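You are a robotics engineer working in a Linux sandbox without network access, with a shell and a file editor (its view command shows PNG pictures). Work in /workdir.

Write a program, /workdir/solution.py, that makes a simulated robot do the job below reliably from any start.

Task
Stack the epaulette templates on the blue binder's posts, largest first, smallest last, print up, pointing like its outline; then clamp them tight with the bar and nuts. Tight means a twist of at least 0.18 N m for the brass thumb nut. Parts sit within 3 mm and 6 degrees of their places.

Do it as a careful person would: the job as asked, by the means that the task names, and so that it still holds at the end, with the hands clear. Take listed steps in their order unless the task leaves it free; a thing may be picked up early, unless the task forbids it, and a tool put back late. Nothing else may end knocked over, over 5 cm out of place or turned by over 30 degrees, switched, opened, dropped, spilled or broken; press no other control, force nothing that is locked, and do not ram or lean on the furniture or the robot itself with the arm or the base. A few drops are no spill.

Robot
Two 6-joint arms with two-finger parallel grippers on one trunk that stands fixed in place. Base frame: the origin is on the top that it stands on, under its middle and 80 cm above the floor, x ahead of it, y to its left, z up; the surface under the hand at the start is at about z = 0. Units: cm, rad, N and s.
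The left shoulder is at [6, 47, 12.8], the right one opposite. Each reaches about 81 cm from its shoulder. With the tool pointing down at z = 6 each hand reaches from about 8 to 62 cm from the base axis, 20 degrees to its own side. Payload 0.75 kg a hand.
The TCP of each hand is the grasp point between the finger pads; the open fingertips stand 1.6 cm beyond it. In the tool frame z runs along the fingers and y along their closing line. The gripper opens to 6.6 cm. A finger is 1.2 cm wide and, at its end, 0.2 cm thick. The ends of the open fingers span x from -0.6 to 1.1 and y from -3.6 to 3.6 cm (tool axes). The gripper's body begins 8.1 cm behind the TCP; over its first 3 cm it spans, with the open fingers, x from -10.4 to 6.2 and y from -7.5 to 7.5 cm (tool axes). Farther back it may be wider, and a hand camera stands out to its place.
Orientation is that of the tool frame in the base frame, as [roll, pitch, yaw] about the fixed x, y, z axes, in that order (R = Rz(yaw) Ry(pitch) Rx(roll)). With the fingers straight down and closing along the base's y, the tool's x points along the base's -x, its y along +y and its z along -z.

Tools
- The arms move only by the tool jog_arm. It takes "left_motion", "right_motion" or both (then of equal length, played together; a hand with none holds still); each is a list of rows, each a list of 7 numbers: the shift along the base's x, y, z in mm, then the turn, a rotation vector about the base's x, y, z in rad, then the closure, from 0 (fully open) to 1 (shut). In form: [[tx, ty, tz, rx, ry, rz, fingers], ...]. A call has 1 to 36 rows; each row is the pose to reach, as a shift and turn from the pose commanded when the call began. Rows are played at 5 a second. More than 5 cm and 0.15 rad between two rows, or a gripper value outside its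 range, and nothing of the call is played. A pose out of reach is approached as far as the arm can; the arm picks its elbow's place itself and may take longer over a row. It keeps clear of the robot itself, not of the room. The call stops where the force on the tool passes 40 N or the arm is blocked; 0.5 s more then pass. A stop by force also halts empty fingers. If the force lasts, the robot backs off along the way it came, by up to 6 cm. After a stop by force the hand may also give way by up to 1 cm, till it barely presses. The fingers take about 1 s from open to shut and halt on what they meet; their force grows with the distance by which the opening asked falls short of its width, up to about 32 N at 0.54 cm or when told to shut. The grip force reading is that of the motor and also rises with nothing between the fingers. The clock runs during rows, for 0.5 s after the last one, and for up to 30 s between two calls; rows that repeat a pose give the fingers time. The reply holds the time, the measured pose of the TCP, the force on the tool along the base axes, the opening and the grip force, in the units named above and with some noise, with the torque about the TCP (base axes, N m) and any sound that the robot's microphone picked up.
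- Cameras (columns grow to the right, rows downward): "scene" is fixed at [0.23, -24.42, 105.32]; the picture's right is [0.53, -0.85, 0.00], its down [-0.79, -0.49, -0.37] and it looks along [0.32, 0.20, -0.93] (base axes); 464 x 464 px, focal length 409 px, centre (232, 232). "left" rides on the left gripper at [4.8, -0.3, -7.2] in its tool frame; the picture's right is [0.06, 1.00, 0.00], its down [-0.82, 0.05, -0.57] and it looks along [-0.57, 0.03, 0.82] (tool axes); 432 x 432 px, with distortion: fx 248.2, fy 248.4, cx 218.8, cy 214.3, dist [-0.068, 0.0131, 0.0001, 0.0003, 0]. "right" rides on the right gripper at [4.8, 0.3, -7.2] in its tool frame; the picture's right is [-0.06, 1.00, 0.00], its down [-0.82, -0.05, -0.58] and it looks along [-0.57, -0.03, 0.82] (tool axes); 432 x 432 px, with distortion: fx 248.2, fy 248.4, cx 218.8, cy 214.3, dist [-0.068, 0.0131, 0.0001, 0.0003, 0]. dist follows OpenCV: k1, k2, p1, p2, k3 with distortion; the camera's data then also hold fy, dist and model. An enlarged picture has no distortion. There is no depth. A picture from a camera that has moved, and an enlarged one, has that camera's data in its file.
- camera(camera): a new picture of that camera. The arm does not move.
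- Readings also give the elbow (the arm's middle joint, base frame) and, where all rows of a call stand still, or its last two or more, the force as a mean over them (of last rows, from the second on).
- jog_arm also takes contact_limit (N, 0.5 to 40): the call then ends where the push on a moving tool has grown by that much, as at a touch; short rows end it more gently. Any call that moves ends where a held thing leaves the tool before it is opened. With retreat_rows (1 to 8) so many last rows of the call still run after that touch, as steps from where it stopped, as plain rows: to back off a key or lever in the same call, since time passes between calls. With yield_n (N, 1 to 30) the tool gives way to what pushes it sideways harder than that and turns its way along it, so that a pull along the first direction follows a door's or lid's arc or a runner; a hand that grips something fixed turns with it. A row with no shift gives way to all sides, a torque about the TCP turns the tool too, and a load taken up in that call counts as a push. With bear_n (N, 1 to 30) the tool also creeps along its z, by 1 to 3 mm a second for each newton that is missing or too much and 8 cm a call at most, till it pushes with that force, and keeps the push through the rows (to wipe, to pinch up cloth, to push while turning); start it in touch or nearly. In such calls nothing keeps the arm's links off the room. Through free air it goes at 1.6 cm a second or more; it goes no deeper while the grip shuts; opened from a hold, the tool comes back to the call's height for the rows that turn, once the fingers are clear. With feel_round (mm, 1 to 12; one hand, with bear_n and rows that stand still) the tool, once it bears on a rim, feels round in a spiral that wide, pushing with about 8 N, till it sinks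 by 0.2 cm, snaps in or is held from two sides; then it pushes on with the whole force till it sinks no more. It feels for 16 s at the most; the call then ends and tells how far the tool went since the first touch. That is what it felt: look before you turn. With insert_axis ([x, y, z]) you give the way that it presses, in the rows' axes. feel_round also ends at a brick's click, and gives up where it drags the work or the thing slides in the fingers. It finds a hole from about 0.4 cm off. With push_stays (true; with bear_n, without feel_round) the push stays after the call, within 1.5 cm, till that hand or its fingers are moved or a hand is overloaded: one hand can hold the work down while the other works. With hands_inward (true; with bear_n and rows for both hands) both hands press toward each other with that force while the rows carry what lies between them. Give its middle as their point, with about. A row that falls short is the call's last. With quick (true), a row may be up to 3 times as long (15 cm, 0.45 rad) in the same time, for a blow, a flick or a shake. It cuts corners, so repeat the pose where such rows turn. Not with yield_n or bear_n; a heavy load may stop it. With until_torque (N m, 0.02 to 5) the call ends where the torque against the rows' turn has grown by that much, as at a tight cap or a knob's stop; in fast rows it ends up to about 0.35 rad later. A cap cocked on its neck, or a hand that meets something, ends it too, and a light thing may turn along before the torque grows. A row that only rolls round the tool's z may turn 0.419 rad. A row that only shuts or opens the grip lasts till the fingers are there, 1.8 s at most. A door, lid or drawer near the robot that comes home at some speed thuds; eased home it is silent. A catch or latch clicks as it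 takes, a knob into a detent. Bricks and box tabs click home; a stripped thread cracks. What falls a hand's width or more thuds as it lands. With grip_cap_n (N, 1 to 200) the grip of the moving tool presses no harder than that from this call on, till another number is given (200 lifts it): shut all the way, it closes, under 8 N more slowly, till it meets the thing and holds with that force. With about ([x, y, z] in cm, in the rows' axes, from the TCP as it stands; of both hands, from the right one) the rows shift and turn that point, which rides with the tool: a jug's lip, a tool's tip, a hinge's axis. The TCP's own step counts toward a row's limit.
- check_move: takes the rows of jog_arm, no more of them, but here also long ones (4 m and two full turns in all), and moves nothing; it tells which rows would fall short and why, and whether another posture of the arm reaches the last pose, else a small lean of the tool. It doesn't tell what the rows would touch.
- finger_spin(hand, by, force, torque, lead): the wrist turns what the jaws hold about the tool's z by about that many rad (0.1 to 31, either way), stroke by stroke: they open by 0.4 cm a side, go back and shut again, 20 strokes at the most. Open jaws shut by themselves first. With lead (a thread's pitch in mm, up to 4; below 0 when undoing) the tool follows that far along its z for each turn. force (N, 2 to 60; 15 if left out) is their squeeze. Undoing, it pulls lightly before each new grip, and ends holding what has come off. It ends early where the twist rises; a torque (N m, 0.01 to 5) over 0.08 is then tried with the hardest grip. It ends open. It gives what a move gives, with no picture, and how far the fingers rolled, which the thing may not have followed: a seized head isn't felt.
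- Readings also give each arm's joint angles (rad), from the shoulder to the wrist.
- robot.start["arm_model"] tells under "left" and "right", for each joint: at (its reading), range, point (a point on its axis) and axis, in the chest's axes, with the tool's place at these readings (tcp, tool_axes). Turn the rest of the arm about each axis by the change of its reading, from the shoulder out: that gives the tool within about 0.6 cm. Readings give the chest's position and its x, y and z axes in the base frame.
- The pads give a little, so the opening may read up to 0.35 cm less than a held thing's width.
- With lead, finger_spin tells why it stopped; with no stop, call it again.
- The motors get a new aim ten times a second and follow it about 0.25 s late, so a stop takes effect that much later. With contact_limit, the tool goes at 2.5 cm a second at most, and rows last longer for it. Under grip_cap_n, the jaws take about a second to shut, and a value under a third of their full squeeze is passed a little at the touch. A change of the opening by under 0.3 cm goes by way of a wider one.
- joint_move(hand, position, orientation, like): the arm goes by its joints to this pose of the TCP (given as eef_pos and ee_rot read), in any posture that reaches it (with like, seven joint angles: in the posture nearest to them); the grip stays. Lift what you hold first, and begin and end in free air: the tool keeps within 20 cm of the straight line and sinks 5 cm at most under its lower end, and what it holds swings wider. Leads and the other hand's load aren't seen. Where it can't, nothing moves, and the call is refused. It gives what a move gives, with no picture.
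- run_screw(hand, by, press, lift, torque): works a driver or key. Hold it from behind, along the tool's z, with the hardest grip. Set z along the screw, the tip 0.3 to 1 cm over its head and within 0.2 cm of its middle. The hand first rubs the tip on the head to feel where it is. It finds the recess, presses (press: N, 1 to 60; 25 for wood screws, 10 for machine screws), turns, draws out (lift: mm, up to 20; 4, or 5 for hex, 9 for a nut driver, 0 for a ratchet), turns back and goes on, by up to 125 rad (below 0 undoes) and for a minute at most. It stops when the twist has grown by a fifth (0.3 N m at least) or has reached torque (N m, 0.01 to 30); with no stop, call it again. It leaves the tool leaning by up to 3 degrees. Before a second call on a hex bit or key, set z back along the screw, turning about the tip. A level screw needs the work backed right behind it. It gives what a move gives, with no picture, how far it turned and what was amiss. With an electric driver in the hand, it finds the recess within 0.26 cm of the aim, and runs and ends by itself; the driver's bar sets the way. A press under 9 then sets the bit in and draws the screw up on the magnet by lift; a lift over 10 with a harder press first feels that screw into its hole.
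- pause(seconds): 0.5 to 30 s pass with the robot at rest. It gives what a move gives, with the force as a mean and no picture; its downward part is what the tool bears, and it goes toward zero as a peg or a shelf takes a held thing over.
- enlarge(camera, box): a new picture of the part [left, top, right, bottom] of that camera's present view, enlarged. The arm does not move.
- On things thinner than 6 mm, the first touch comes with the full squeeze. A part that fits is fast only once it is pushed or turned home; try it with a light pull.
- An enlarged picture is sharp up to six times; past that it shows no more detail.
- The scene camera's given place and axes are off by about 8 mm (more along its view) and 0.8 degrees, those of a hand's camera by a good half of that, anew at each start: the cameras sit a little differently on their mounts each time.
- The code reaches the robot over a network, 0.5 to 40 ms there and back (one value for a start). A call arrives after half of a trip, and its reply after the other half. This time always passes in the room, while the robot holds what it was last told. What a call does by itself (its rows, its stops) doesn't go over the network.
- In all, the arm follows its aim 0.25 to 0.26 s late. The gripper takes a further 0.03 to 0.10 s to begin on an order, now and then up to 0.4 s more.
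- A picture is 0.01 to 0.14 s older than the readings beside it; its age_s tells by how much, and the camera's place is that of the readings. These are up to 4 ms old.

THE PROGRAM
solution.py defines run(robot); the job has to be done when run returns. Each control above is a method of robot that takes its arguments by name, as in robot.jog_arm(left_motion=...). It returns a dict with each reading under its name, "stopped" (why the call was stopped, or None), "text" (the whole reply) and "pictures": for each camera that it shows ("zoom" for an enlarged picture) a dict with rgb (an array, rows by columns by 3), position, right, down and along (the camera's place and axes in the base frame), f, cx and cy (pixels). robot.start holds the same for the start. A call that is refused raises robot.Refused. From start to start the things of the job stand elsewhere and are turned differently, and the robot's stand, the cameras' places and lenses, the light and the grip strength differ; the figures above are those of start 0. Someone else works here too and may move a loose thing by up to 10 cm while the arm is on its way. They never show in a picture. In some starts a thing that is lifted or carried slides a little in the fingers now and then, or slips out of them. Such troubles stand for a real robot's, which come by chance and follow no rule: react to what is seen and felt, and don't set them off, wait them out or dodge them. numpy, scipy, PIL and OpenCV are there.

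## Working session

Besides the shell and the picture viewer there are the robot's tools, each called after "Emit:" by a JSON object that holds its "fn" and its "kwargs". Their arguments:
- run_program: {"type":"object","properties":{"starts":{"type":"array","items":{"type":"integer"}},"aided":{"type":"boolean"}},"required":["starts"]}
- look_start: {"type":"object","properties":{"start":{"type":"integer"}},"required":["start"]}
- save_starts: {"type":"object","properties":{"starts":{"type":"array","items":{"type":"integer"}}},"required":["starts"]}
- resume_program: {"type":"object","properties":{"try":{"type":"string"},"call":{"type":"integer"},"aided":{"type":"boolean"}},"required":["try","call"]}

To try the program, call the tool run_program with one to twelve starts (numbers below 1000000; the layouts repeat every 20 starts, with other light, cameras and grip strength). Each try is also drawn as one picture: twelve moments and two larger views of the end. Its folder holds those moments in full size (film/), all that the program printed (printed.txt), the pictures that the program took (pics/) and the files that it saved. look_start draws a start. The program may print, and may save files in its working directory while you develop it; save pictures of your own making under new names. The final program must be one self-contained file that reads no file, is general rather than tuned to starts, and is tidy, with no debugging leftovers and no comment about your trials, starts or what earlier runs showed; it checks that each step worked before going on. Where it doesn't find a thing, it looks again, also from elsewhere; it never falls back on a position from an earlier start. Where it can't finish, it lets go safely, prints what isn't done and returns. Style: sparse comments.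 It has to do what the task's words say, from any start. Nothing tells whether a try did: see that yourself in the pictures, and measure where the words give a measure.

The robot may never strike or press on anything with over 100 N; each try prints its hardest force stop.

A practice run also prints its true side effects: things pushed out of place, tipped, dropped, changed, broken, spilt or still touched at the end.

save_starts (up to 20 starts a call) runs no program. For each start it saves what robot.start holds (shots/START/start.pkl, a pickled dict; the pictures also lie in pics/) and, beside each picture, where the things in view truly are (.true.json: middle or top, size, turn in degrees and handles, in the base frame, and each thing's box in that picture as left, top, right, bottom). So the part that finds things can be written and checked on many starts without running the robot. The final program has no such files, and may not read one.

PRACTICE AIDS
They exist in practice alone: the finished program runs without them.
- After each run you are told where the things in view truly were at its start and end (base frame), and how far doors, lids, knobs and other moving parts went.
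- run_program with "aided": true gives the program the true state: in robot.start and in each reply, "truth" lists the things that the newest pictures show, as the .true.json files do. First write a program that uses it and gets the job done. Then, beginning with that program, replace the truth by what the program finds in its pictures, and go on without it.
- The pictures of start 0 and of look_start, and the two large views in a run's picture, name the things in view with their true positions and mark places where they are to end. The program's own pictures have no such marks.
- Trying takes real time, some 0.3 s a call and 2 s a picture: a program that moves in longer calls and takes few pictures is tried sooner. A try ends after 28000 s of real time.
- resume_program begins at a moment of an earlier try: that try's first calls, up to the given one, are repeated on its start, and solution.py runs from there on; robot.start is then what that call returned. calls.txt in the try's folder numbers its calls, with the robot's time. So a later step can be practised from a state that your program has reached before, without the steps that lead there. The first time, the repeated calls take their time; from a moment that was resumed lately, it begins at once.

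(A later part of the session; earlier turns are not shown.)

View /workdir/runs/002_start1/pics/000_scene.png

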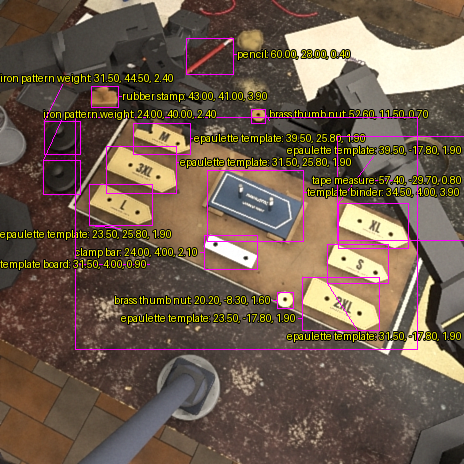

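```bash
cd /workdir; cat > /tmp/a.py <<'E'
import json,pickle,numpy as np
for s in range(20):
    d=pickle.load(open(f'shots/{s}/start.pkl','rb'))
    th={}
    for c in ['scene','left','right']:
        for t in json.load(open(f'shots/{s}/pics/000_{c}.true.json'))['things']:
            th[(t['name'],tuple(t['centre']))]=t
    p=d['pictures']['scene']
    print('==',s,'L',d['left_eef_pos'],'R',d['right_eef_pos'],'cam',p['position'],p['f'],p['rgb'].shape, d['pictures']['left']['f'], d['pictures']['left']['rgb'].shape, d['arm_model']['left']['point'][1], d['chest position'])
    for k,t in th.items():
        if any(w in t['name'] for w in ['epaul','bar','nut','binder','board']):
            print('   ',t['name'],t['centre'],t['size'],t['yaw'],t['tilt'],t['foot_top_z'], {a:b for a,b in t.items() if a not in ('name','centre','size','yaw','tilt','foot_top_z','box')})
E
python3 /tmp/a.py
python3 -c "
from PIL import Image
for k in range(2):
    im=Image.new('RGB',(464*4,464*3))
    for i in range(10):
        a=Image.open(f'shots/{k*10+i}/pics/000_scene.png').resize((464,464))
        im.paste(a,((i%4)*464,(i//4)*464))
    im.save(f'/tmp/m{k}.png')
"
```

```text
== 0 L [28.07, 31.11, 31.52] R [39.49, -47.06, 20.19] cam [  0.23 -24.42 105.32] 409.2 (464, 464, 3) 248.2 (432, 432, 3) [6.0, 47.0, 0.0] [-0.01, -0.01, 12.81]
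    epaulette template [26.5, 35.8, 1.9] [13.8, 5.5, 0.4] -90.0 0 [1.7, 2.1] {}
    epaulette template [18.5, -7.8, 1.9] [13.2, 5.2, 0.4] -90.0 0 [1.7, 2.1] {}
    epaulette template [34.5, -7.8, 1.9] [12.6, 4.9, 0.4] -90.0 0 [1.7, 2.1] {}
    epaulette template [18.5, 35.8, 1.9] [12.0, 4.6, 0.4] -90.0 0 [1.7, 2.1] {}
    epaulette template [34.5, 35.8, 1.9] [11.4, 4.3, 0.4] -90.0 0 [1.7, 2.1] {}
    epaulette template [26.5, -7.8, 1.9] [10.8, 4.0, 0.4] -90.0 0 [1.7, 2.1] {}
    clamp bar [19.0, 14.0, 2.1] [9.4, 2.6, 0.8] -90.0 0 [1.7, 2.5] {}
    brass thumb nut [45.3, 23.6, 0.7] [2.8, 2.8, 1.4] -75.0 0 [0.0, 1.4] {}
    brass thumb nut [20.5, 2.4, 1.6] [2.8, 2.8, 1.4] -94.0 0 [0.9, 2.3] {}
== 1 L [30.83, 17.35, 24.38] R [34.81, -5.01, 21.7] cam [-2.31 -9.6  91.96] 524.4 (464, 464, 3) 248.2 (432, 432, 3) [6.0, 47.0, 0.0] [0.01, -0.01, 12.8]
    epaulette template [31.5, 25.8, 1.9] [13.8, 5.5, 0.4] -90.0 0 [1.7, 2.1] {}
    epaulette template [23.5, -17.8, 1.9] [13.2, 5.2, 0.4] -90.0 0 [1.7, 2.1] {}
    epaulette template [39.5, -17.8, 1.9] [12.6, 4.9, 0.4] -90.0 0 [1.7, 2.1] {}
    epaulette template [23.5, 25.8, 1.9] [12.0, 4.6, 0.4] -90.0 0 [1.7, 2.1] {}
    epaulette template [39.5, 25.8, 1.9] [11.4, 4.3, 0.4] -90.0 0 [1.7, 2.1] {}
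    epaulette template [31.5, -17.8, 1.9] [10.8, 4.0, 0.4] -90.0 0 [1.7, 2.1] {}
    clamp bar [24.0, 4.0, 2.1] [9.4, 2.6, 0.8] -90.0 0 [1.7, 2.5] {}
    brass thumb nut [52.6, 11.5, 0.7] [2.8, 2.8, 1.4] -157.0 0 [0.0, 1.4] {}
    brass thumb nut [20.2, -8.3, 1.6] [2.8, 2.8, 1.4] -89.0 0 [0.9, 2.3] {}
    template binder [34.5, 4.0, 3.9] [16.0, 8.0, 6.0] -90.0 0 [0.9, 6.9] {}
    template board [31.5, 4.0, 0.9] [61.0, 23.6, 1.7] -90.0 0 [0.0, 1.7] {}
== 2 L [31.48, 27.7, 33.31] R [39.43, -46.97, 20.17] cam [ 16.01 -17.85 107.92] 425.7 (464, 464, 3) 248.2 (432, 432, 3) [6.0, 47.0, 0.0] [-0.0, 0.01, 12.78]
    epaulette template [31.5, 30.8, 1.9] [13.8, 5.5, 0.4] -90.0 0 [1.7, 2.1] {}
    epaulette template [23.5, -12.8, 1.9] [13.2, 5.2, 0.4] -90.0 0 [1.7, 2.1] {}
    epaulette template [39.5, -12.8, 1.9] [12.6, 4.9, 0.4] -90.0 0 [1.7, 2.1] {}
    epaulette template [23.5, 30.8, 1.9] [12.0, 4.6, 0.4] -90.0 0 [1.7, 2.1] {}
    epaulette template [39.5, 30.8, 1.9] [11.4, 4.3, 0.4] -90.0 0 [1.7, 2.1] {}
    epaulette template [31.5, -12.8, 1.9] [10.8, 4.0, 0.4] -90.0 0 [1.7, 2.1] {}
    clamp bar [24.0, 9.0, 2.1] [9.4, 2.6, 0.8] -90.0 0 [1.7, 2.5] {}
    brass thumb nut [48.9, 31.3, 0.7] [2.8, 2.8, 1.4] 29.0 0 [0.0, 1.4] {}
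    brass thumb nut [30.5, 19.9, 1.6] [2.8, 2.8, 1.4] 88.0 0 [0.9, 2.3] {}
== 3 L [37.8, 46.08, 28.26] R [39.44, -47.05, 20.2] cam [ 13.02  11.56 113.24] 476.9 (464, 464, 3) 248.2 (432, 432, 3) [6.0, 47.0, 0.0] [-0.01, 0.0, 12.8]
    epaulette template [26.5, 35.8, 1.9] [13.8, 5.5, 0.4] -90.0 0 [1.7, 2.1] {}
    epaulette template [18.5, -7.8, 1.9] [13.2, 5.2, 0.4] -90.0 0 [1.7, 2.1] {}
    epaulette template [34.5, -7.8, 1.9] [12.6, 4.9, 0.4] -90.0 0 [1.7, 2.1] {}
    epaulette template [18.5, 35.8, 1.9] [12.0, 4.6, 0.4] -90.0 0 [1.7, 2.1] {}
    epaulette template [34.5, 35.8, 1.9] [11.4, 4.3, 0.4] -90.0 0 [1.7, 2.1] {}
    epaulette template [26.5, -7.8, 1.9] [10.8, 4.0, 0.4] -90.0 0 [1.7, 2.1] {}
    clamp bar [19.0, 14.0, 2.1] [9.4, 2.6, 0.8] -90.0 0 [1.7, 2.5] {}
    brass thumb nut [38.2, 20.6, 1.6] [2.8, 2.8, 1.4] -124.0 0 [0.9, 2.3] {}
    brass thumb nut [15.9, 23.8, 1.6] [2.8, 2.8, 1.4] 61.0 0 [0.9, 2.3] {}
== 4 L [33.32, 25.3, 26.75] R [39.56, -46.94, 26.14] cam [-10.04   1.35 104.87] 452.2 (464, 464, 3) 248.2 (432, 432, 3) [6.0, 47.0, 0.0] [-0.02, 0.01, 12.8]
    epaulette template [26.5, 25.8, 1.9] [13.8, 5.5, 0.4] -90.0 0 [1.7, 2.1] {}
    epaulette template [18.5, -17.8, 1.9] [13.2, 5.2, 0.4] -90.0 0 [1.7, 2.1] {}
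    epaulette template [34.5, -17.8, 1.9] [12.6, 4.9, 0.4] -90.0 0 [1.7, 2.1] {}
    epaulette template [18.5, 25.8, 1.9] [12.0, 4.6, 0.4] -90.0 0 [1.7, 2.1] {}
    epaulette template [34.5, 25.8, 1.9] [11.4, 4.3, 0.4] -90.0 0 [1.7, 2.1] {}
    epaulette template [26.5, -17.8, 1.9] [10.8, 4.0, 0.4] -90.0 0 [1.7, 2.1] {}
    clamp bar [19.0, 4.0, 2.1] [9.4, 2.6, 0.8] -90.0 0 [1.7, 2.5] {}
    brass thumb nut [37.0, 2.2, 1.6] [2.8, 2.8, 1.4] -125.0 0 [0.9, 2.3] {}
    brass thumb nut [15.7, -6.2, 1.6] [2.8, 2.8, 1.4] -72.0 0 [0.9, 2.3] {}
== 5 L [29.31, 29.91, 27.35] R [28.78, -0.18, 21.7] cam [45.53 10.27 98.24] 601.1 (464, 464, 3) 248.2 (432, 432, 3) [6.0, 47.0, 0.0] [-0.0, 0.02, 12.8]
    epaulette template [31.5, 30.8, 1.9] [13.8, 5.5, 0.4] -90.0 0 [1.7, 2.1] {}
    epaulette template [23.5, -12.8, 1.9] [13.2, 5.2, 0.4] -90.0 0 [1.7, 2.1] {}
    epaulette template [39.5, -12.8, 1.9] [12.6, 4.9, 0.4] -90.0 0 [1.7, 2.1] {}
    epaulette template [23.5, 30.8, 1.9] [12.0, 4.6, 0.4] -90.0 0 [1.7, 2.1] {}
    epaulette template [39.5, 30.8, 1.9] [11.4, 4.3, 0.4] -90.0 0 [1.7, 2.1] {}
    epaulette template [31.5, -12.8, 1.9] [10.8, 4.0, 0.4] -90.0 0 [1.7, 2.1] {}
    clamp bar [24.0, 9.0, 2.1] [9.4, 2.6, 0.8] -90.0 0 [1.7, 2.5] {}
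    brass thumb nut [37.4, 22.0, 1.6] [2.8, 2.8, 1.4] 12.0 0 [0.9, 2.3] {}
    brass thumb nut [26.6, -0.1, 1.6] [2.8, 2.8, 1.4] -31.0 0 [0.9, 2.3] {}
    template binder [34.5, 9.0, 3.9] [16.0, 8.0, 6.0] -90.0 0 [0.9, 6.9] {}
    template board [31.5, 9.0, 0.9] [61.0, 23.6, 1.7] -90.0 0 [0.0, 1.7] {}
== 6 L [38.68, 43.76, 30.23] R [39.47, -46.99, 20.2] cam [-15.7   -3.95 139.59] 519.9 (464, 464, 3) 248.2 (432, 432, 3) [6.0, 47.0, 0.0] [0.0, -0.01, 12.81]
    epaulette template [31.5, 30.8, 1.9] [13.8, 5.5, 0.4] -90.0 0 [1.7, 2.1] {}
    epaulette template [23.5, -12.8, 1.9] [13.2, 5.2, 0.4] -90.0 0 [1.7, 2.1] {}
    epaulette template [39.5, -12.8, 1.9] [12.6, 4.9, 0.4] -90.0 0 [1.7, 2.1] {}
    epaulette template [23.5, 30.8, 1.9] [12.0, 4.6, 0.4] -90.0 0 [1.7, 2.1] {}
    epaulette template [39.5, 30.8, 1.9] [11.4, 4.3, 0.4] -90.0 0 [1.7, 2.1] {}
    epaulette template [31.5, -12.8, 1.9] [10.8, 4.0, 0.4] -90.0 0 [1.7, 2.1] {}
    clamp bar [24.0, 9.0, 2.1] [9.4, 2.6, 0.8] -90.0 0 [1.7, 2.5] {}
    brass thumb nut [47.9, 21.5, 0.7] [2.8, 2.8, 1.4] 171.0 0 [0.0, 1.4] {}
    brass thumb nut [41.6, 16.5, 1.6] [2.8, 2.8, 1.4] 73.0 0 [0.9, 2.3] {}
== 7 L [34.04, 40.63, 31.14] R [39.46, -46.99, 20.2] cam [ 19.31  31.84 101.49] 569.3 (464, 464, 3) 248.2 (432, 432, 3) [6.0, 47.0, 0.0] [0.01, 0.01, 12.78]
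    epaulette template [31.5, 30.8, 1.9] [13.8, 5.5, 0.4] -90.0 0 [1.7, 2.1] {}
    epaulette template [23.5, -12.8, 1.9] [13.2, 5.2, 0.4] -90.0 0 [1.7, 2.1] {}
    epaulette template [39.5, -12.8, 1.9] [12.6, 4.9, 0.4] -90.0 0 [1.7, 2.1] {}
    epaulette template [23.5, 30.8, 1.9] [12.0, 4.6, 0.4] -90.0 0 [1.7, 2.1] {}
    epaulette template [39.5, 30.8, 1.9] [11.4, 4.3, 0.4] -90.0 0 [1.7, 2.1] {}
    epaulette template [31.5, -12.8, 1.9] [10.8, 4.0, 0.4] -90.0 0 [1.7, 2.1] {}
    clamp bar [24.0, 9.0, 2.1] [9.4, 2.6, 0.8] -90.0 0 [1.7, 2.5] {}
    brass thumb nut [51.7, 18.7, 0.7] [2.8, 2.8, 1.4] -120.0 0 [0.0, 1.4] {}
    brass thumb nut [25.6, 17.8, 1.6] [2.8, 2.8, 1.4] -160.0 0 [0.9, 2.3] {}
== 8 L [28.97, 43.8, 29.53] R [39.49, -47.03, 20.22] cam [ -5.84  18.83 105.62] 414.2 (464, 464, 3) 248.2 (432, 432, 3) [6.0, 47.0, 0.0] [0.0, -0.01, 12.79]
    epaulette template [26.5, 35.8, 1.9] [13.8, 5.5, 0.4] -90.0 0 [1.7, 2.1] {}
    epaulette template [18.5, -7.8, 1.9] [13.2, 5.2, 0.4] -90.0 0 [1.7, 2.1] {}
    epaulette template [34.5, -7.8, 1.9] [12.6, 4.9, 0.4] -90.0 0 [1.7, 2.1] {}
    epaulette template [18.5, 35.8, 1.9] [12.0, 4.6, 0.4] -90.0 0 [1.7, 2.1] {}
    epaulette template [34.5, 35.8, 1.9] [11.4, 4.3, 0.4] -90.0 0 [1.7, 2.1] {}
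    epaulette template [26.5, -7.8, 1.9] [10.8, 4.0, 0.4] -90.0 0 [1.7, 2.1] {}
    clamp bar [19.0, 14.0, 2.1] [9.4, 2.6, 0.8] -90.0 0 [1.7, 2.5] {}
    brass thumb nut [42.8, 36.9, 0.7] [2.8, 2.8, 1.4] -4.0 0 [0.0, 1.4] {}
    brass thumb nut [23.7, 2.1, 1.6] [2.8, 2.8, 1.4] 81.0 0 [0.9, 2.3] {}
== 9 L [31.64, 48.21, 25.85] R [39.45, -46.9, 20.2] cam [  3.18  16.8  112.89] 416.6 (464, 464, 3) 248.2 (432, 432, 3) [6.0, 47.0, 0.0] [0.01, -0.01, 12.78]
    epaulette template [26.5, 35.8, 1.9] [13.8, 5.5, 0.4] -90.0 0 [1.7, 2.1] {}
    epaulette template [18.5, -7.8, 1.9] [13.2, 5.2, 0.4] -90.0 0 [1.7, 2.1] {}
    epaulette template [34.5, -7.8, 1.9] [12.6, 4.9, 0.4] -90.0 0 [1.7, 2.1] {}
    epaulette template [18.5, 35.8, 1.9] [12.0, 4.6, 0.4] -90.0 0 [1.7, 2.1] {}
    epaulette template [34.5, 35.8, 1.9] [11.4, 4.3, 0.4] -90.0 0 [1.7, 2.1] {}
    epaulette template [26.5, -7.8, 1.9] [10.8, 4.0, 0.4] -90.0 0 [1.7, 2.1] {}
    clamp bar [19.0, 14.0, 2.1] [9.4, 2.6, 0.8] -90.0 0 [1.7, 2.5] {}
    brass thumb nut [36.4, 1.8, 1.6] [2.8, 2.8, 1.4] -44.0 0 [0.9, 2.3] {}
    brass thumb nut [21.2, 3.1, 1.6] [2.8, 2.8, 1.4] -54.0 0 [0.9, 2.3] {}
== 10 L [39.38, 42.66, 29.55] R [39.45, -46.97, 20.19] cam [ -6.8  -14.17 109.48] 413.9 (464, 464, 3) 248.2 (432, 432, 3) [6.0, 47.0, 0.0] [0.01, 0.01, 12.79]
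    epaulette template [26.5, 35.8, 1.9] [13.8, 5.5, 0.4] -90.0 0 [1.7, 2.1] {}
    epaulette template [18.5, -7.8, 1.9] [13.2, 5.2, 0.4] -90.0 0 [1.7, 2.1] {}
    epaulette template [34.5, -7.8, 1.9] [12.6, 4.9, 0.4] -90.0 0 [1.7, 2.1] {}
    epaulette template [18.5, 35.8, 1.9] [12.0, 4.6, 0.4] -90.0 0 [1.7, 2.1] {}
    epaulette template [34.5, 35.8, 1.9] [11.4, 4.3, 0.4] -90.0 0 [1.7, 2.1] {}
    epaulette template [26.5, -7.8, 1.9] [10.8, 4.0, 0.4] -90.0 0 [1.7, 2.1] {}
    clamp bar [19.0, 14.0, 2.1] [9.4, 2.6, 0.8] -90.0 0 [1.7, 2.5] {}
    brass thumb nut [22.5, 25.1, 1.6] [2.8, 2.8, 1.4] 8.0 0 [0.9, 2.3] {}
    brass thumb nut [31.5, 2.4, 1.6] [2.8, 2.8, 1.4] 74.0 0 [0.9, 2.3] {}
== 11 L [30.12, 29.17, 32.45] R [28.64, -1.21, 21.72] cam [-4.57  8.34 94.22] 517.6 (464, 464, 3) 248.2 (432, 432, 3) [6.0, 47.0, 0.0] [-0.03, 0.0, 12.81]
    epaulette template [31.5, 30.8, 1.9] [13.8, 5.5, 0.4] -90.0 0 [1.7, 2.1] {}
    epaulette template [23.5, -12.8, 1.9] [13.2, 5.2, 0.4] -90.0 0 [1.7, 2.1] {}
    epaulette template [39.5, -12.8, 1.9] [12.6, 4.9, 0.4] -90.0 0 [1.7, 2.1] {}
    epaulette template [23.5, 30.8, 1.9] [12.0, 4.6, 0.4] -90.0 0 [1.7, 2.1] {}
    epaulette template [39.5, 30.8, 1.9] [11.4, 4.3, 0.4] -90.0 0 [1.7, 2.1] {}
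    epaulette template [31.5, -12.8, 1.9] [10.8, 4.0, 0.4] -90.0 0 [1.7, 2.1] {}
    clamp bar [24.0, 9.0, 2.1] [9.4, 2.6, 0.8] -90.0 0 [1.7, 2.5] {}
    brass thumb nut [47.1, 22.1, 0.7] [2.8, 2.8, 1.4] 101.0 0 [0.0, 1.4] {}
    brass thumb nut [22.5, -1.0, 1.6] [2.8, 2.8, 1.4] 73.0 0 [0.9, 2.3] {}
    template binder [34.5, 9.0, 3.9] [16.0, 8.0, 6.0] -90.0 0 [0.9, 6.9] {}
    template board [31.5, 9.0, 0.9] [61.0, 23.6, 1.7] -90.0 0 [0.0, 1.7] {}
== 12 L [32.25, 14.44, 21.94] R [27.78, -7.58, 27.34] cam [-11.03 -10.04  95.73] 564.3 (464, 464, 3) 248.2 (432, 432, 3) [6.0, 47.0, 0.0] [0.0, -0.01, 12.8]
    epaulette template [31.5, 20.8, 1.9] [13.8, 5.5, 0.4] -90.0 0 [1.7, 2.1] {}
    epaulette template [23.5, -22.8, 1.9] [13.2, 5.2, 0.4] -90.0 0 [1.7, 2.1] {}
    epaulette template [39.5, -22.8, 1.9] [12.6, 4.9, 0.4] -90.0 0 [1.7, 2.1] {}
    epaulette template [23.5, 20.8, 1.9] [12.0, 4.6, 0.4] -90.0 0 [1.7, 2.1] {}
    epaulette template [39.5, 20.8, 1.9] [11.4, 4.3, 0.4] -90.0 0 [1.7, 2.1] {}
    epaulette template [31.5, -22.8, 1.9] [10.8, 4.0, 0.4] -90.0 0 [1.7, 2.1] {}
    clamp bar [24.0, -1.0, 2.1] [9.4, 2.6, 0.8] -90.0 0 [1.7, 2.5] {}
    brass thumb nut [26.2, 8.0, 1.6] [2.8, 2.8, 1.4] 159.0 0 [0.9, 2.3] {}
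    brass thumb nut [21.1, -9.2, 1.6] [2.8, 2.8, 1.4] -40.0 0 [0.9, 2.3] {}
    template binder [34.5, -1.0, 3.9] [16.0, 8.0, 6.0] -90.0 0 [0.9, 6.9] {}
    template board [31.5, -1.0, 0.9] [61.0, 23.6, 1.7] -90.0 0 [0.0, 1.7] {}
== 13 L [32.87, 44.92, 32.99] R [39.5, -46.94, 20.24] cam [ 55.6   -8.84 105.6 ] 492.3 (464, 464, 3) 248.2 (432, 432, 3) [6.0, 47.0, 0.0] [0.0, 0.01, 12.82]
    epaulette template [26.5, 35.8, 1.9] [13.8, 5.5, 0.4] -90.0 0 [1.7, 2.1] {}
    epaulette template [18.5, -7.8, 1.9] [13.2, 5.2, 0.4] -90.0 0 [1.7, 2.1] {}
    epaulette template [34.5, -7.8, 1.9] [12.6, 4.9, 0.4] -90.0 0 [1.7, 2.1] {}
    epaulette template [18.5, 35.8, 1.9] [12.0, 4.6, 0.4] -90.0 0 [1.7, 2.1] {}
    epaulette template [34.5, 35.8, 1.9] [11.4, 4.3, 0.4] -90.0 0 [1.7, 2.1] {}
    epaulette template [26.5, -7.8, 1.9] [10.8, 4.0, 0.4] -90.0 0 [1.7, 2.1] {}
    clamp bar [19.0, 14.0, 2.1] [9.4, 2.6, 0.8] -90.0 0 [1.7, 2.5] {}
    brass thumb nut [17.8, 3.5, 1.6] [2.8, 2.8, 1.4] -121.0 0 [0.9, 2.3] {}
    brass thumb nut [37.5, 9.9, 1.6] [2.8, 2.8, 1.4] 58.0 0 [0.9, 2.3] {}
== 14 L [30.05, 37.85, 25.37] R [28.75, -0.2, 21.73] cam [ 72.1  -31.06  66.18] 477.2 (464, 464, 3) 248.2 (432, 432, 3) [6.0, 47.0, 0.0] [-0.01, -0.01, 12.81]
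    epaulette template [31.5, 35.8, 1.9] [13.8, 5.5, 0.4] -90.0 0 [1.7, 2.1] {}
    epaulette template [23.5, -7.8, 1.9] [13.2, 5.2, 0.4] -90.0 0 [1.7, 2.1] {}
    epaulette template [39.5, -7.8, 1.9] [12.6, 4.9, 0.4] -90.0 0 [1.7, 2.1] {}
    epaulette template [23.5, 35.8, 1.9] [12.0, 4.6, 0.4] -90.0 0 [1.7, 2.1] {}
    epaulette template [39.5, 35.8, 1.9] [11.4, 4.3, 0.4] -90.0 0 [1.7, 2.1] {}
    epaulette template [31.5, -7.8, 1.9] [10.8, 4.0, 0.4] -90.0 0 [1.7, 2.1] {}
    clamp bar [24.0, 14.0, 2.1] [9.4, 2.6, 0.8] -90.0 0 [1.7, 2.5] {}
    brass thumb nut [26.1, 3.0, 1.6] [2.8, 2.8, 1.4] -33.0 0 [0.9, 2.3] {}
    brass thumb nut [33.8, 0.7, 1.6] [2.8, 2.8, 1.4] 77.0 0 [0.9, 2.3] {}
    template binder [34.5, 14.0, 3.9] [16.0, 8.0, 6.0] -90.0 0 [0.9, 6.9] {}
    template board [31.5, 14.0, 0.9] [61.0, 23.6, 1.7] -90.0 0 [0.0, 1.7] {}
== 15 L [34.26, 42.75, 31.48] R [39.48, -46.95, 20.19] cam [ 10.65  -2.62 112.18] 326.9 (464, 464, 3) 248.2 (432, 432, 3) [6.0, 47.0, 0.0] [0.01, -0.02, 12.79]
    epaulette template [26.5, 35.8, 1.9] [13.8, 5.5, 0.4] -90.0 0 [1.7, 2.1] {}
    epaulette template [18.5, -7.8, 1.9] [13.2, 5.2, 0.4] -90.0 0 [1.7, 2.1] {}
    epaulette template [34.5, -7.8, 1.9] [12.6, 4.9, 0.4] -90.0 0 [1.7, 2.1] {}
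    epaulette template [18.5, 35.8, 1.9] [12.0, 4.6, 0.4] -90.0 0 [1.7, 2.1] {}
    epaulette template [34.5, 35.8, 1.9] [11.4, 4.3, 0.4] -90.0 0 [1.7, 2.1] {}
    epaulette template [26.5, -7.8, 1.9] [10.8, 4.0, 0.4] -90.0 0 [1.7, 2.1] {}
    clamp bar [19.0, 14.0, 2.1] [9.4, 2.6, 0.8] -90.0 0 [1.7, 2.5] {}
    brass thumb nut [21.3, 22.4, 1.6] [2.8, 2.8, 1.4] 64.0 0 [0.9, 2.3] {}
    brass thumb nut [35.5, 26.1, 1.6] [2.8, 2.8, 1.4] -122.0 0 [0.9, 2.3] {}
== 16 L [31.66, 32.72, 32.39] R [28.62, -1.29, 21.75] cam [ 55.95   4.3  129.87] 637.4 (464, 464, 3) 248.2 (432, 432, 3) [6.0, 47.0, 0.0] [-0.0, 0.01, 12.8]
    epaulette template [31.5, 30.8, 1.9] [13.8, 5.5, 0.4] -90.0 0 [1.7, 2.1] {}
    epaulette template [23.5, -12.8, 1.9] [13.2, 5.2, 0.4] -90.0 0 [1.7, 2.1] {}
    epaulette template [39.5, -12.8, 1.9] [12.6, 4.9, 0.4] -90.0 0 [1.7, 2.1] {}
    epaulette template [23.5, 30.8, 1.9] [12.0, 4.6, 0.4] -90.0 0 [1.7, 2.1] {}
    epaulette template [39.5, 30.8, 1.9] [11.4, 4.3, 0.4] -90.0 0 [1.7, 2.1] {}
    epaulette template [31.5, -12.8, 1.9] [10.8, 4.0, 0.4] -90.0 0 [1.7, 2.1] {}
    clamp bar [24.0, 9.0, 2.1] [9.4, 2.6, 0.8] -90.0 0 [1.7, 2.5] {}
    brass thumb nut [44.8, 32.2, 0.7] [2.8, 2.8, 1.4] -161.0 0 [0.0, 1.4] {}
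    brass thumb nut [41.8, 15.5, 1.6] [2.8, 2.8, 1.4] 100.0 0 [0.9, 2.3] {}
    template binder [34.5, 9.0, 3.9] [16.0, 8.0, 6.0] -90.0 0 [0.9, 6.9] {}
    template board [31.5, 9.0, 0.9] [61.0, 23.6, 1.7] -90.0 0 [0.0, 1.7] {}
== 17 L [30.82, 28.42, 34.02] R [28.69, -0.02, 21.71] cam [54.5  -0.89 92.33] 580.9 (464, 464, 3) 248.2 (432, 432, 3) [6.0, 47.0, 0.0] [0.01, -0.01, 12.8]
    epaulette template [31.5, 30.8, 1.9] [13.8, 5.5, 0.4] -90.0 0 [1.7, 2.1] {}
    epaulette template [23.5, -12.8, 1.9] [13.2, 5.2, 0.4] -90.0 0 [1.7, 2.1] {}
    epaulette template [39.5, -12.8, 1.9] [12.6, 4.9, 0.4] -90.0 0 [1.7, 2.1] {}
    epaulette template [23.5, 30.8, 1.9] [12.0, 4.6, 0.4] -90.0 0 [1.7, 2.1] {}
    epaulette template [39.5, 30.8, 1.9] [11.4, 4.3, 0.4] -90.0 0 [1.7, 2.1] {}
    epaulette template [31.5, -12.8, 1.9] [10.8, 4.0, 0.4] -90.0 0 [1.7, 2.1] {}
    clamp bar [24.0, 9.0, 2.1] [9.4, 2.6, 0.8] -90.0 0 [1.7, 2.5] {}
    brass thumb nut [52.8, 17.1, 0.7] [2.8, 2.8, 1.4] 5.0 0 [0.0, 1.4] {}
    brass thumb nut [22.8, 21.7, 1.6] [2.8, 2.8, 1.4] -26.0 0 [0.9, 2.3] {}
    template binder [34.5, 9.0, 3.9] [16.0, 8.0, 6.0] -90.0 0 [0.9, 6.9] {}
    template board [31.5, 9.0, 0.9] [61.0, 23.6, 1.7] -90.0 0 [0.0, 1.7] {}
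== 18 L [29.43, 29.84, 34.33] R [28.62, -2.27, 24.01] cam [ 13.39  -6.4  134.37] 637.4 (464, 464, 3) 248.2 (432, 432, 3) [6.0, 47.0, 0.0] [0.01, -0.0, 12.79]
    epaulette template [31.5, 30.8, 1.9] [13.8, 5.5, 0.4] -90.0 0 [1.7, 2.1] {}
    epaulette template [23.5, -12.8, 1.9] [13.2, 5.2, 0.4] -90.0 0 [1.7, 2.1] {}
    epaulette template [39.5, -12.8, 1.9] [12.6, 4.9, 0.4] -90.0 0 [1.7, 2.1] {}
    epaulette template [23.5, 30.8, 1.9] [12.0, 4.6, 0.4] -90.0 0 [1.7, 2.1] {}
    epaulette template [39.5, 30.8, 1.9] [11.4, 4.3, 0.4] -90.0 0 [1.7, 2.1] {}
    epaulette template [31.5, -12.8, 1.9] [10.8, 4.0, 0.4] -90.0 0 [1.7, 2.1] {}
    clamp bar [24.0, 9.0, 2.1] [9.4, 2.6, 0.8] -90.0 0 [1.7, 2.5] {}
    brass thumb nut [44.0, 16.4, 1.2] [2.8, 2.8, 1.4] 118.0 46 [-0.7, 3.1] {}
    brass thumb nut [25.6, -1.4, 1.6] [2.8, 2.8, 1.4] -135.0 0 [0.9, 2.3] {}
    template binder [34.5, 9.0, 3.9] [16.0, 8.0, 6.0] -90.0 0 [0.9, 6.9] {}
    template board [31.5, 9.0, 0.9] [61.0, 23.6, 1.7] -90.0 0 [0.0, 1.7] {}
== 19 L [29.81, 29.38, 27.34] R [28.69, -1.01, 21.7] cam [27.78 -6.04 97.49] 542.3 (464, 464, 3) 248.2 (432, 432, 3) [6.0, 47.0, 0.0] [-0.0, 0.0, 12.81]
    epaulette template [31.5, 30.8, 1.9] [13.8, 5.5, 0.4] -90.0 0 [1.7, 2.1] {}
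    epaulette template [23.5, -12.8, 1.9] [13.2, 5.2, 0.4] -90.0 0 [1.7, 2.1] {}
    epaulette template [39.5, -12.8, 1.9] [12.6, 4.9, 0.4] -90.0 0 [1.7, 2.1] {}
    epaulette template [23.5, 30.8, 1.9] [12.0, 4.6, 0.4] -90.0 0 [1.7, 2.1] {}
    epaulette template [39.5, 30.8, 1.9] [11.4, 4.3, 0.4] -90.0 0 [1.7, 2.1] {}
    epaulette template [31.5, -12.8, 1.9] [10.8, 4.0, 0.4] -90.0 0 [1.7, 2.1] {}
    clamp bar [24.0, 9.0, 2.1] [9.4, 2.6, 0.8] -90.0 0 [1.7, 2.5] {}
    brass thumb nut [50.1, 22.2, 0.7] [2.8, 2.8, 1.4] -104.0 0 [0.0, 1.4] {}
    brass thumb nut [21.5, -1.0, 1.6] [2.8, 2.8, 1.4] 124.0 0 [0.9, 2.3] {}
    template binder [34.5, 9.0, 3.9] [16.0, 8.0, 6.0] -90.0 0 [0.9, 6.9] {}
    template board [31.5, 9.0, 0.9] [61.0, 23.6, 1.7] -90.0 0 [0.0, 1.7] {}
```

View /tmp/m0.png

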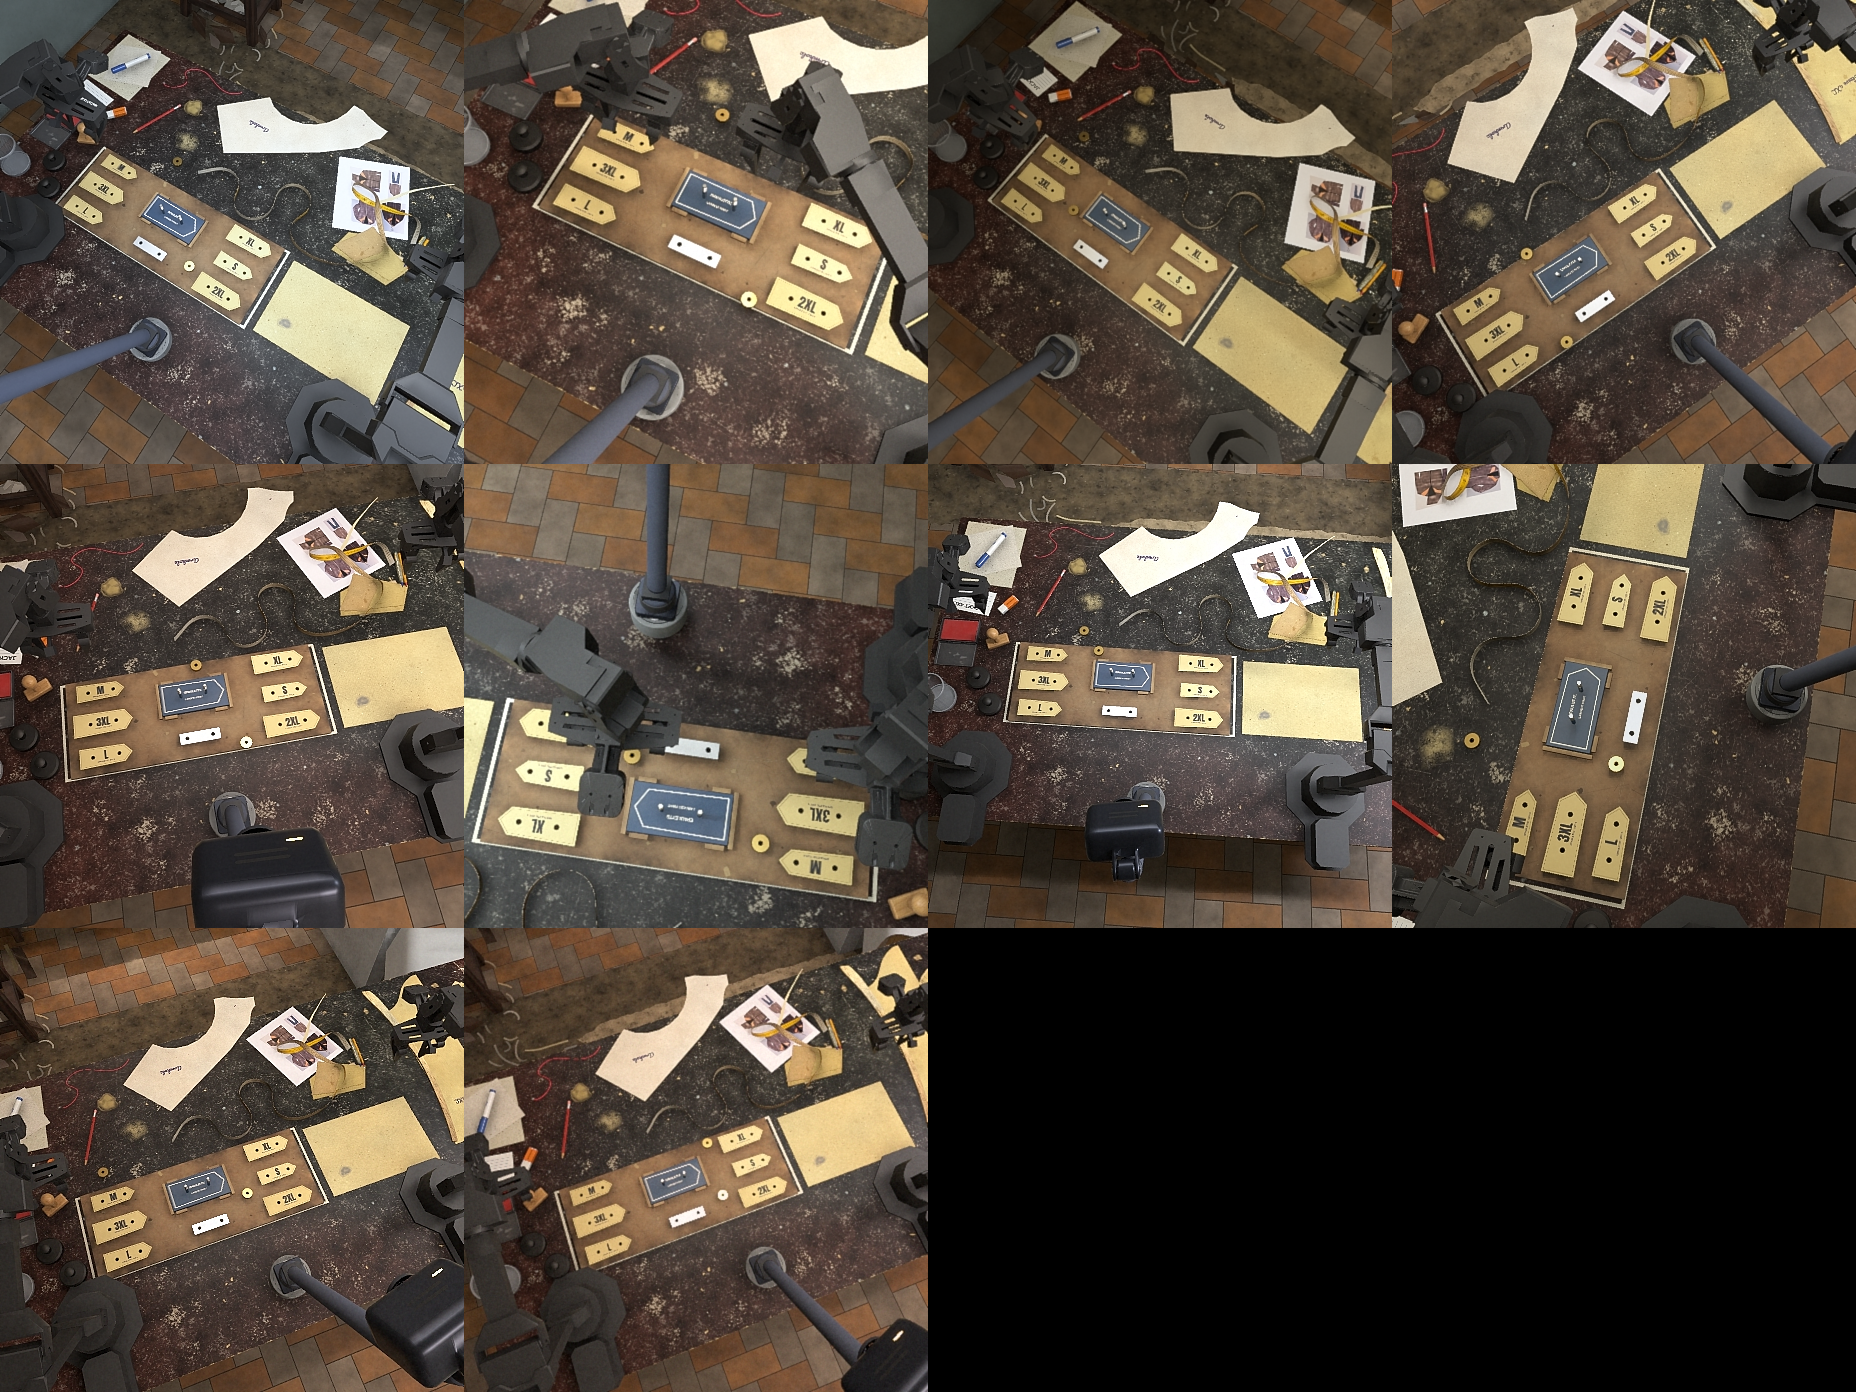

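View /tmp/m1.png

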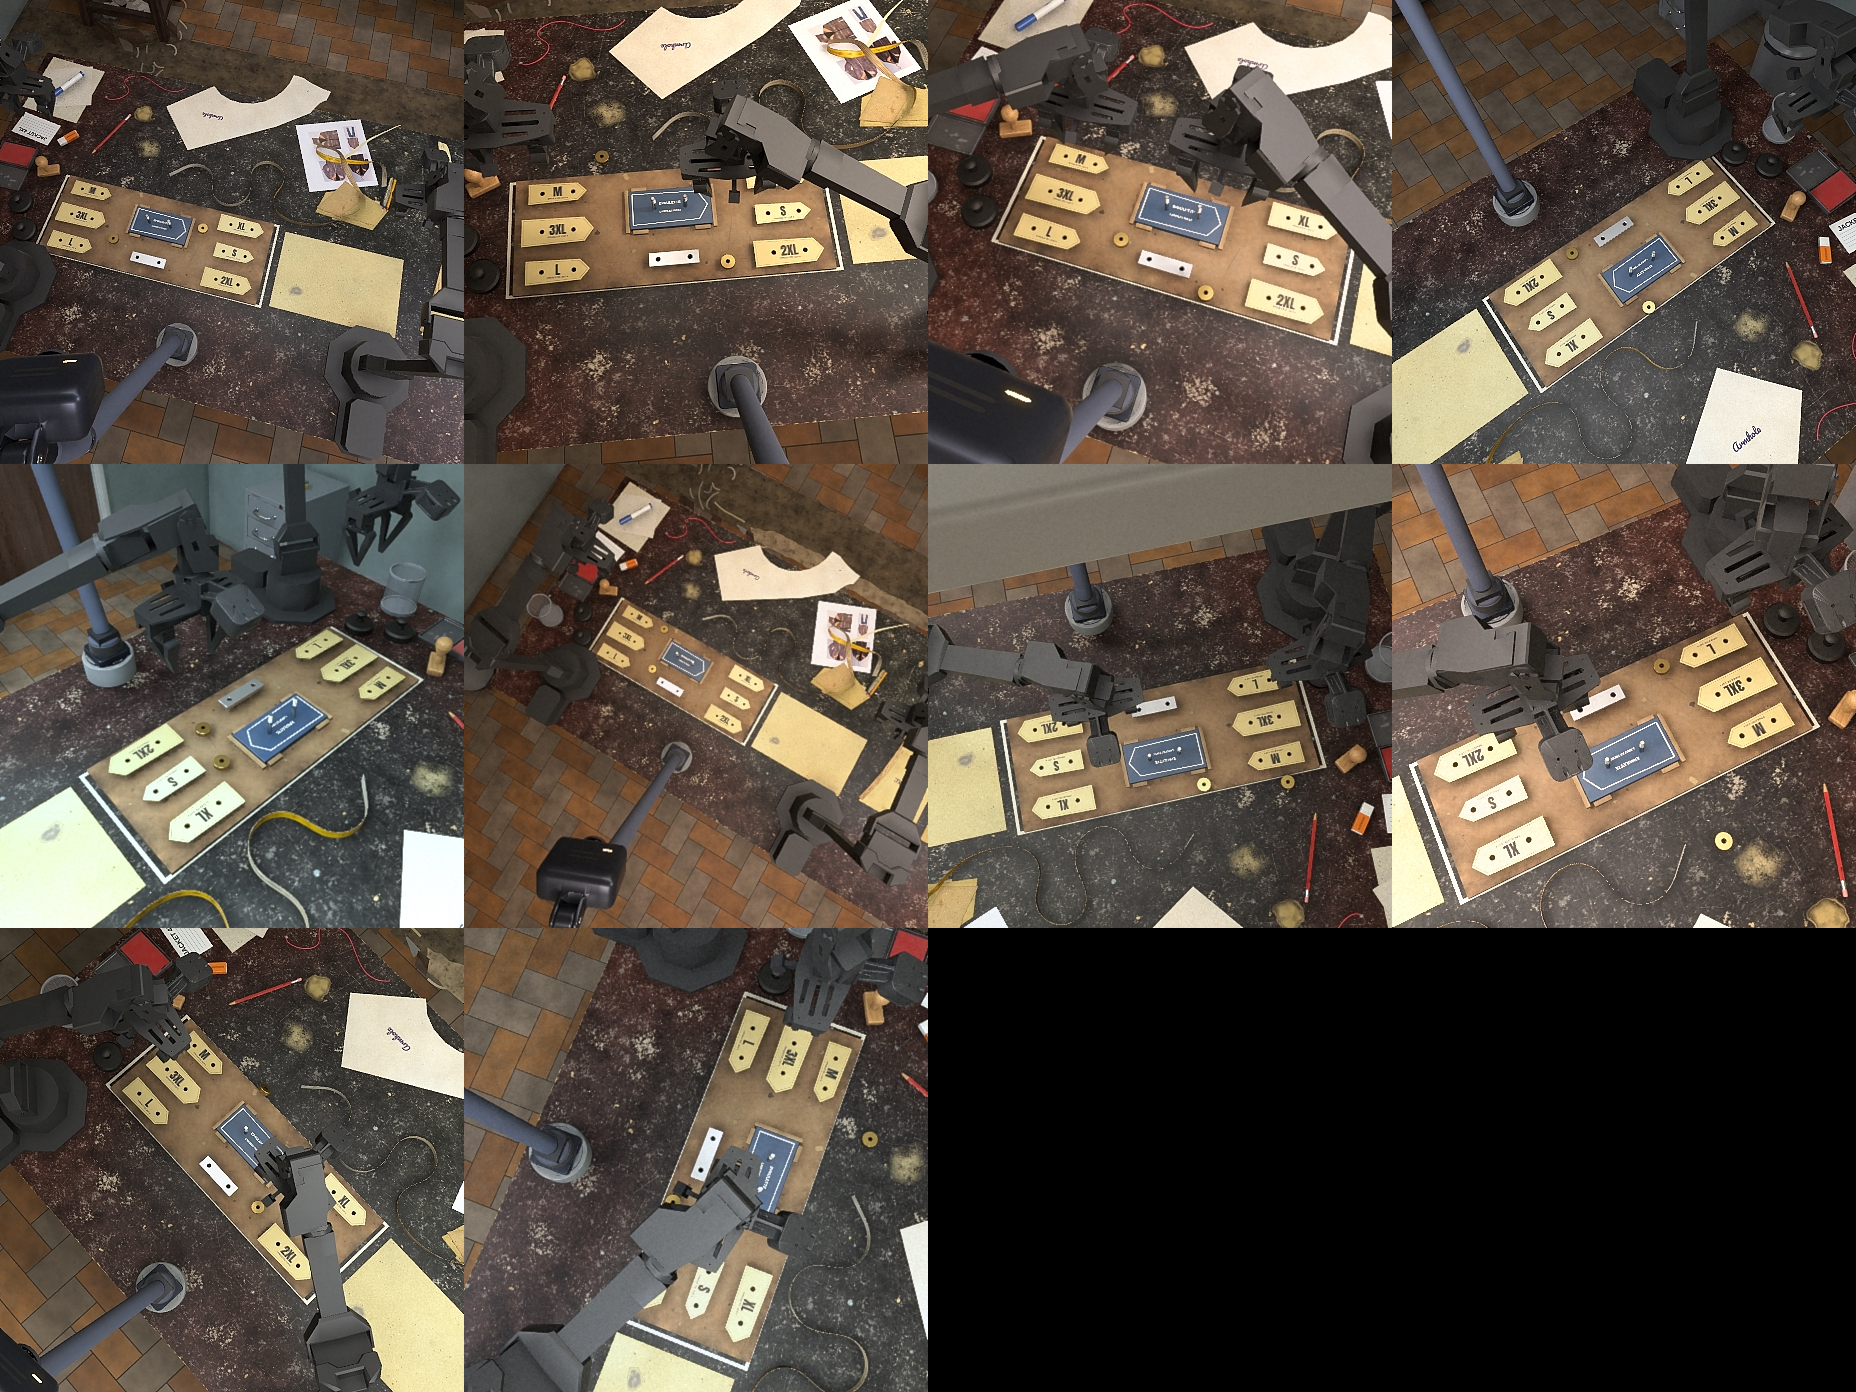

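```bash
cd /workdir; mkdir -p dev; cat > dev/base.py <<'E'
import numpy as np, cv2, pickle
from scipy.spatial.transform import Rotation as Rot
np.set_printoptions(precision=3, suppress=True, linewidth=160)

def down(yaw):
    return Rot.from_euler('xyz', [np.pi, 0, np.pi + yaw]).as_matrix()

class X:
    def __init__(s, robot):
        s.r = robot; s.last = robot.start; s.grip = {'left': 0.0, 'right': 0.0}; s.n = 0
    def pose(s, h):
        return np.array(s.last[h + '_eef_pos']), Rot.from_euler('xyz', s.last[h + '_ee_rot']).as_matrix()
    def call(s, name, **k):
        s.last = getattr(s.r, name)(**k); return s.last
    def shift(s, h, d, rv=(0, 0, 0), hold=0, step=3.0, **k):
        d = np.array(d, float); rv = np.array(rv, float)
        n = max(1, int(np.ceil(max(np.linalg.norm(d) / step, np.linalg.norm(rv) / 0.13))))
        rows = [list(d * 10 * (i + 1) / n) + list(rv * (i + 1) / n) + [s.grip[h]] for i in range(n)]
        rows += [rows[-1]] * hold
        return s.call('jog_arm', **{h + '_motion': [[float(v) for v in r] for r in rows]}, **k)
    def goto(s, h, p, R, it=1, **k):
        for i in range(it):
            p0, R0 = s.pose(h)
            s.shift(h, np.array(p) - p0, Rot.from_matrix(R @ R0.T).as_rotvec(), **k)
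            p0, R0 = s.pose(h)
            print('  goto', h, np.array(p), 'err', p0 - p, np.degrees(Rot.from_matrix(R0 @ R.T).as_rotvec()), 'F', s.last[h + '_force'], s.last['stopped'], 't', s.last['t'], 'pics', list(s.last.get('pictures', {})))
    def save(s, name, r):
        pickle.dump(r, open(name + '.pkl', 'wb'))
    def shot(s, cam, name):
        r = s.r.camera(camera=cam); s.save(name, dict(r, _last={k: v for k, v in s.last.items() if k != 'pictures'})); return r
    def zoom(s, cam, box, name):
        r = s.r.enlarge(camera=cam, box=box); s.save(name, r); return r
E
cat dev/base.py > solution.py; cat >> solution.py <<'E'

def run(robot):
    x = X(robot)
    h = 'left'
    x.goto(h, [29.5, 14, 14], down(0), 3)
    print(x.last['text']); print(x.last.keys())
    r = x.shot(h, 'a0'); print(r['text']); print(r.keys())
    r = x.zoom(h, [108, 60, 324, 276], 'z0'); print(r['text']); print({k: (v if k != 'rgb' else v.shape) for k, v in r['pictures']['zoom'].items()})
    x.goto(h, [29.5, 14, 11], down(-np.pi / 2), 3)
    x.shot(h, 'a1')
    x.zoom(h, [144, 130, 288, 274], 'z1')
    x.goto(h, [29.5, 14, 11], down(np.pi / 2), 3)
    x.shot(h, 'a2')
    x.goto(h, [26.5, 35.8, 8], down(np.pi / 2), 3)
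    x.shot(h, 'a3')
    x.goto(h, [20.5, 2.4, 10], down(0), 1)
    x.goto(h, [20.5, 2.4, 6], down(0), 2)
    x.shot(h, 'a4')
    x.zoom(h, [160, 110, 280, 230], 'z4')
    x.grip[h] = 1
    x.shift(h, [0, 0, 0], hold=4)
    x.shot(h, 'a5')
    print(x.last['text'])
    print(x.last.get('truth'))
E
```

```text
(no output)
```

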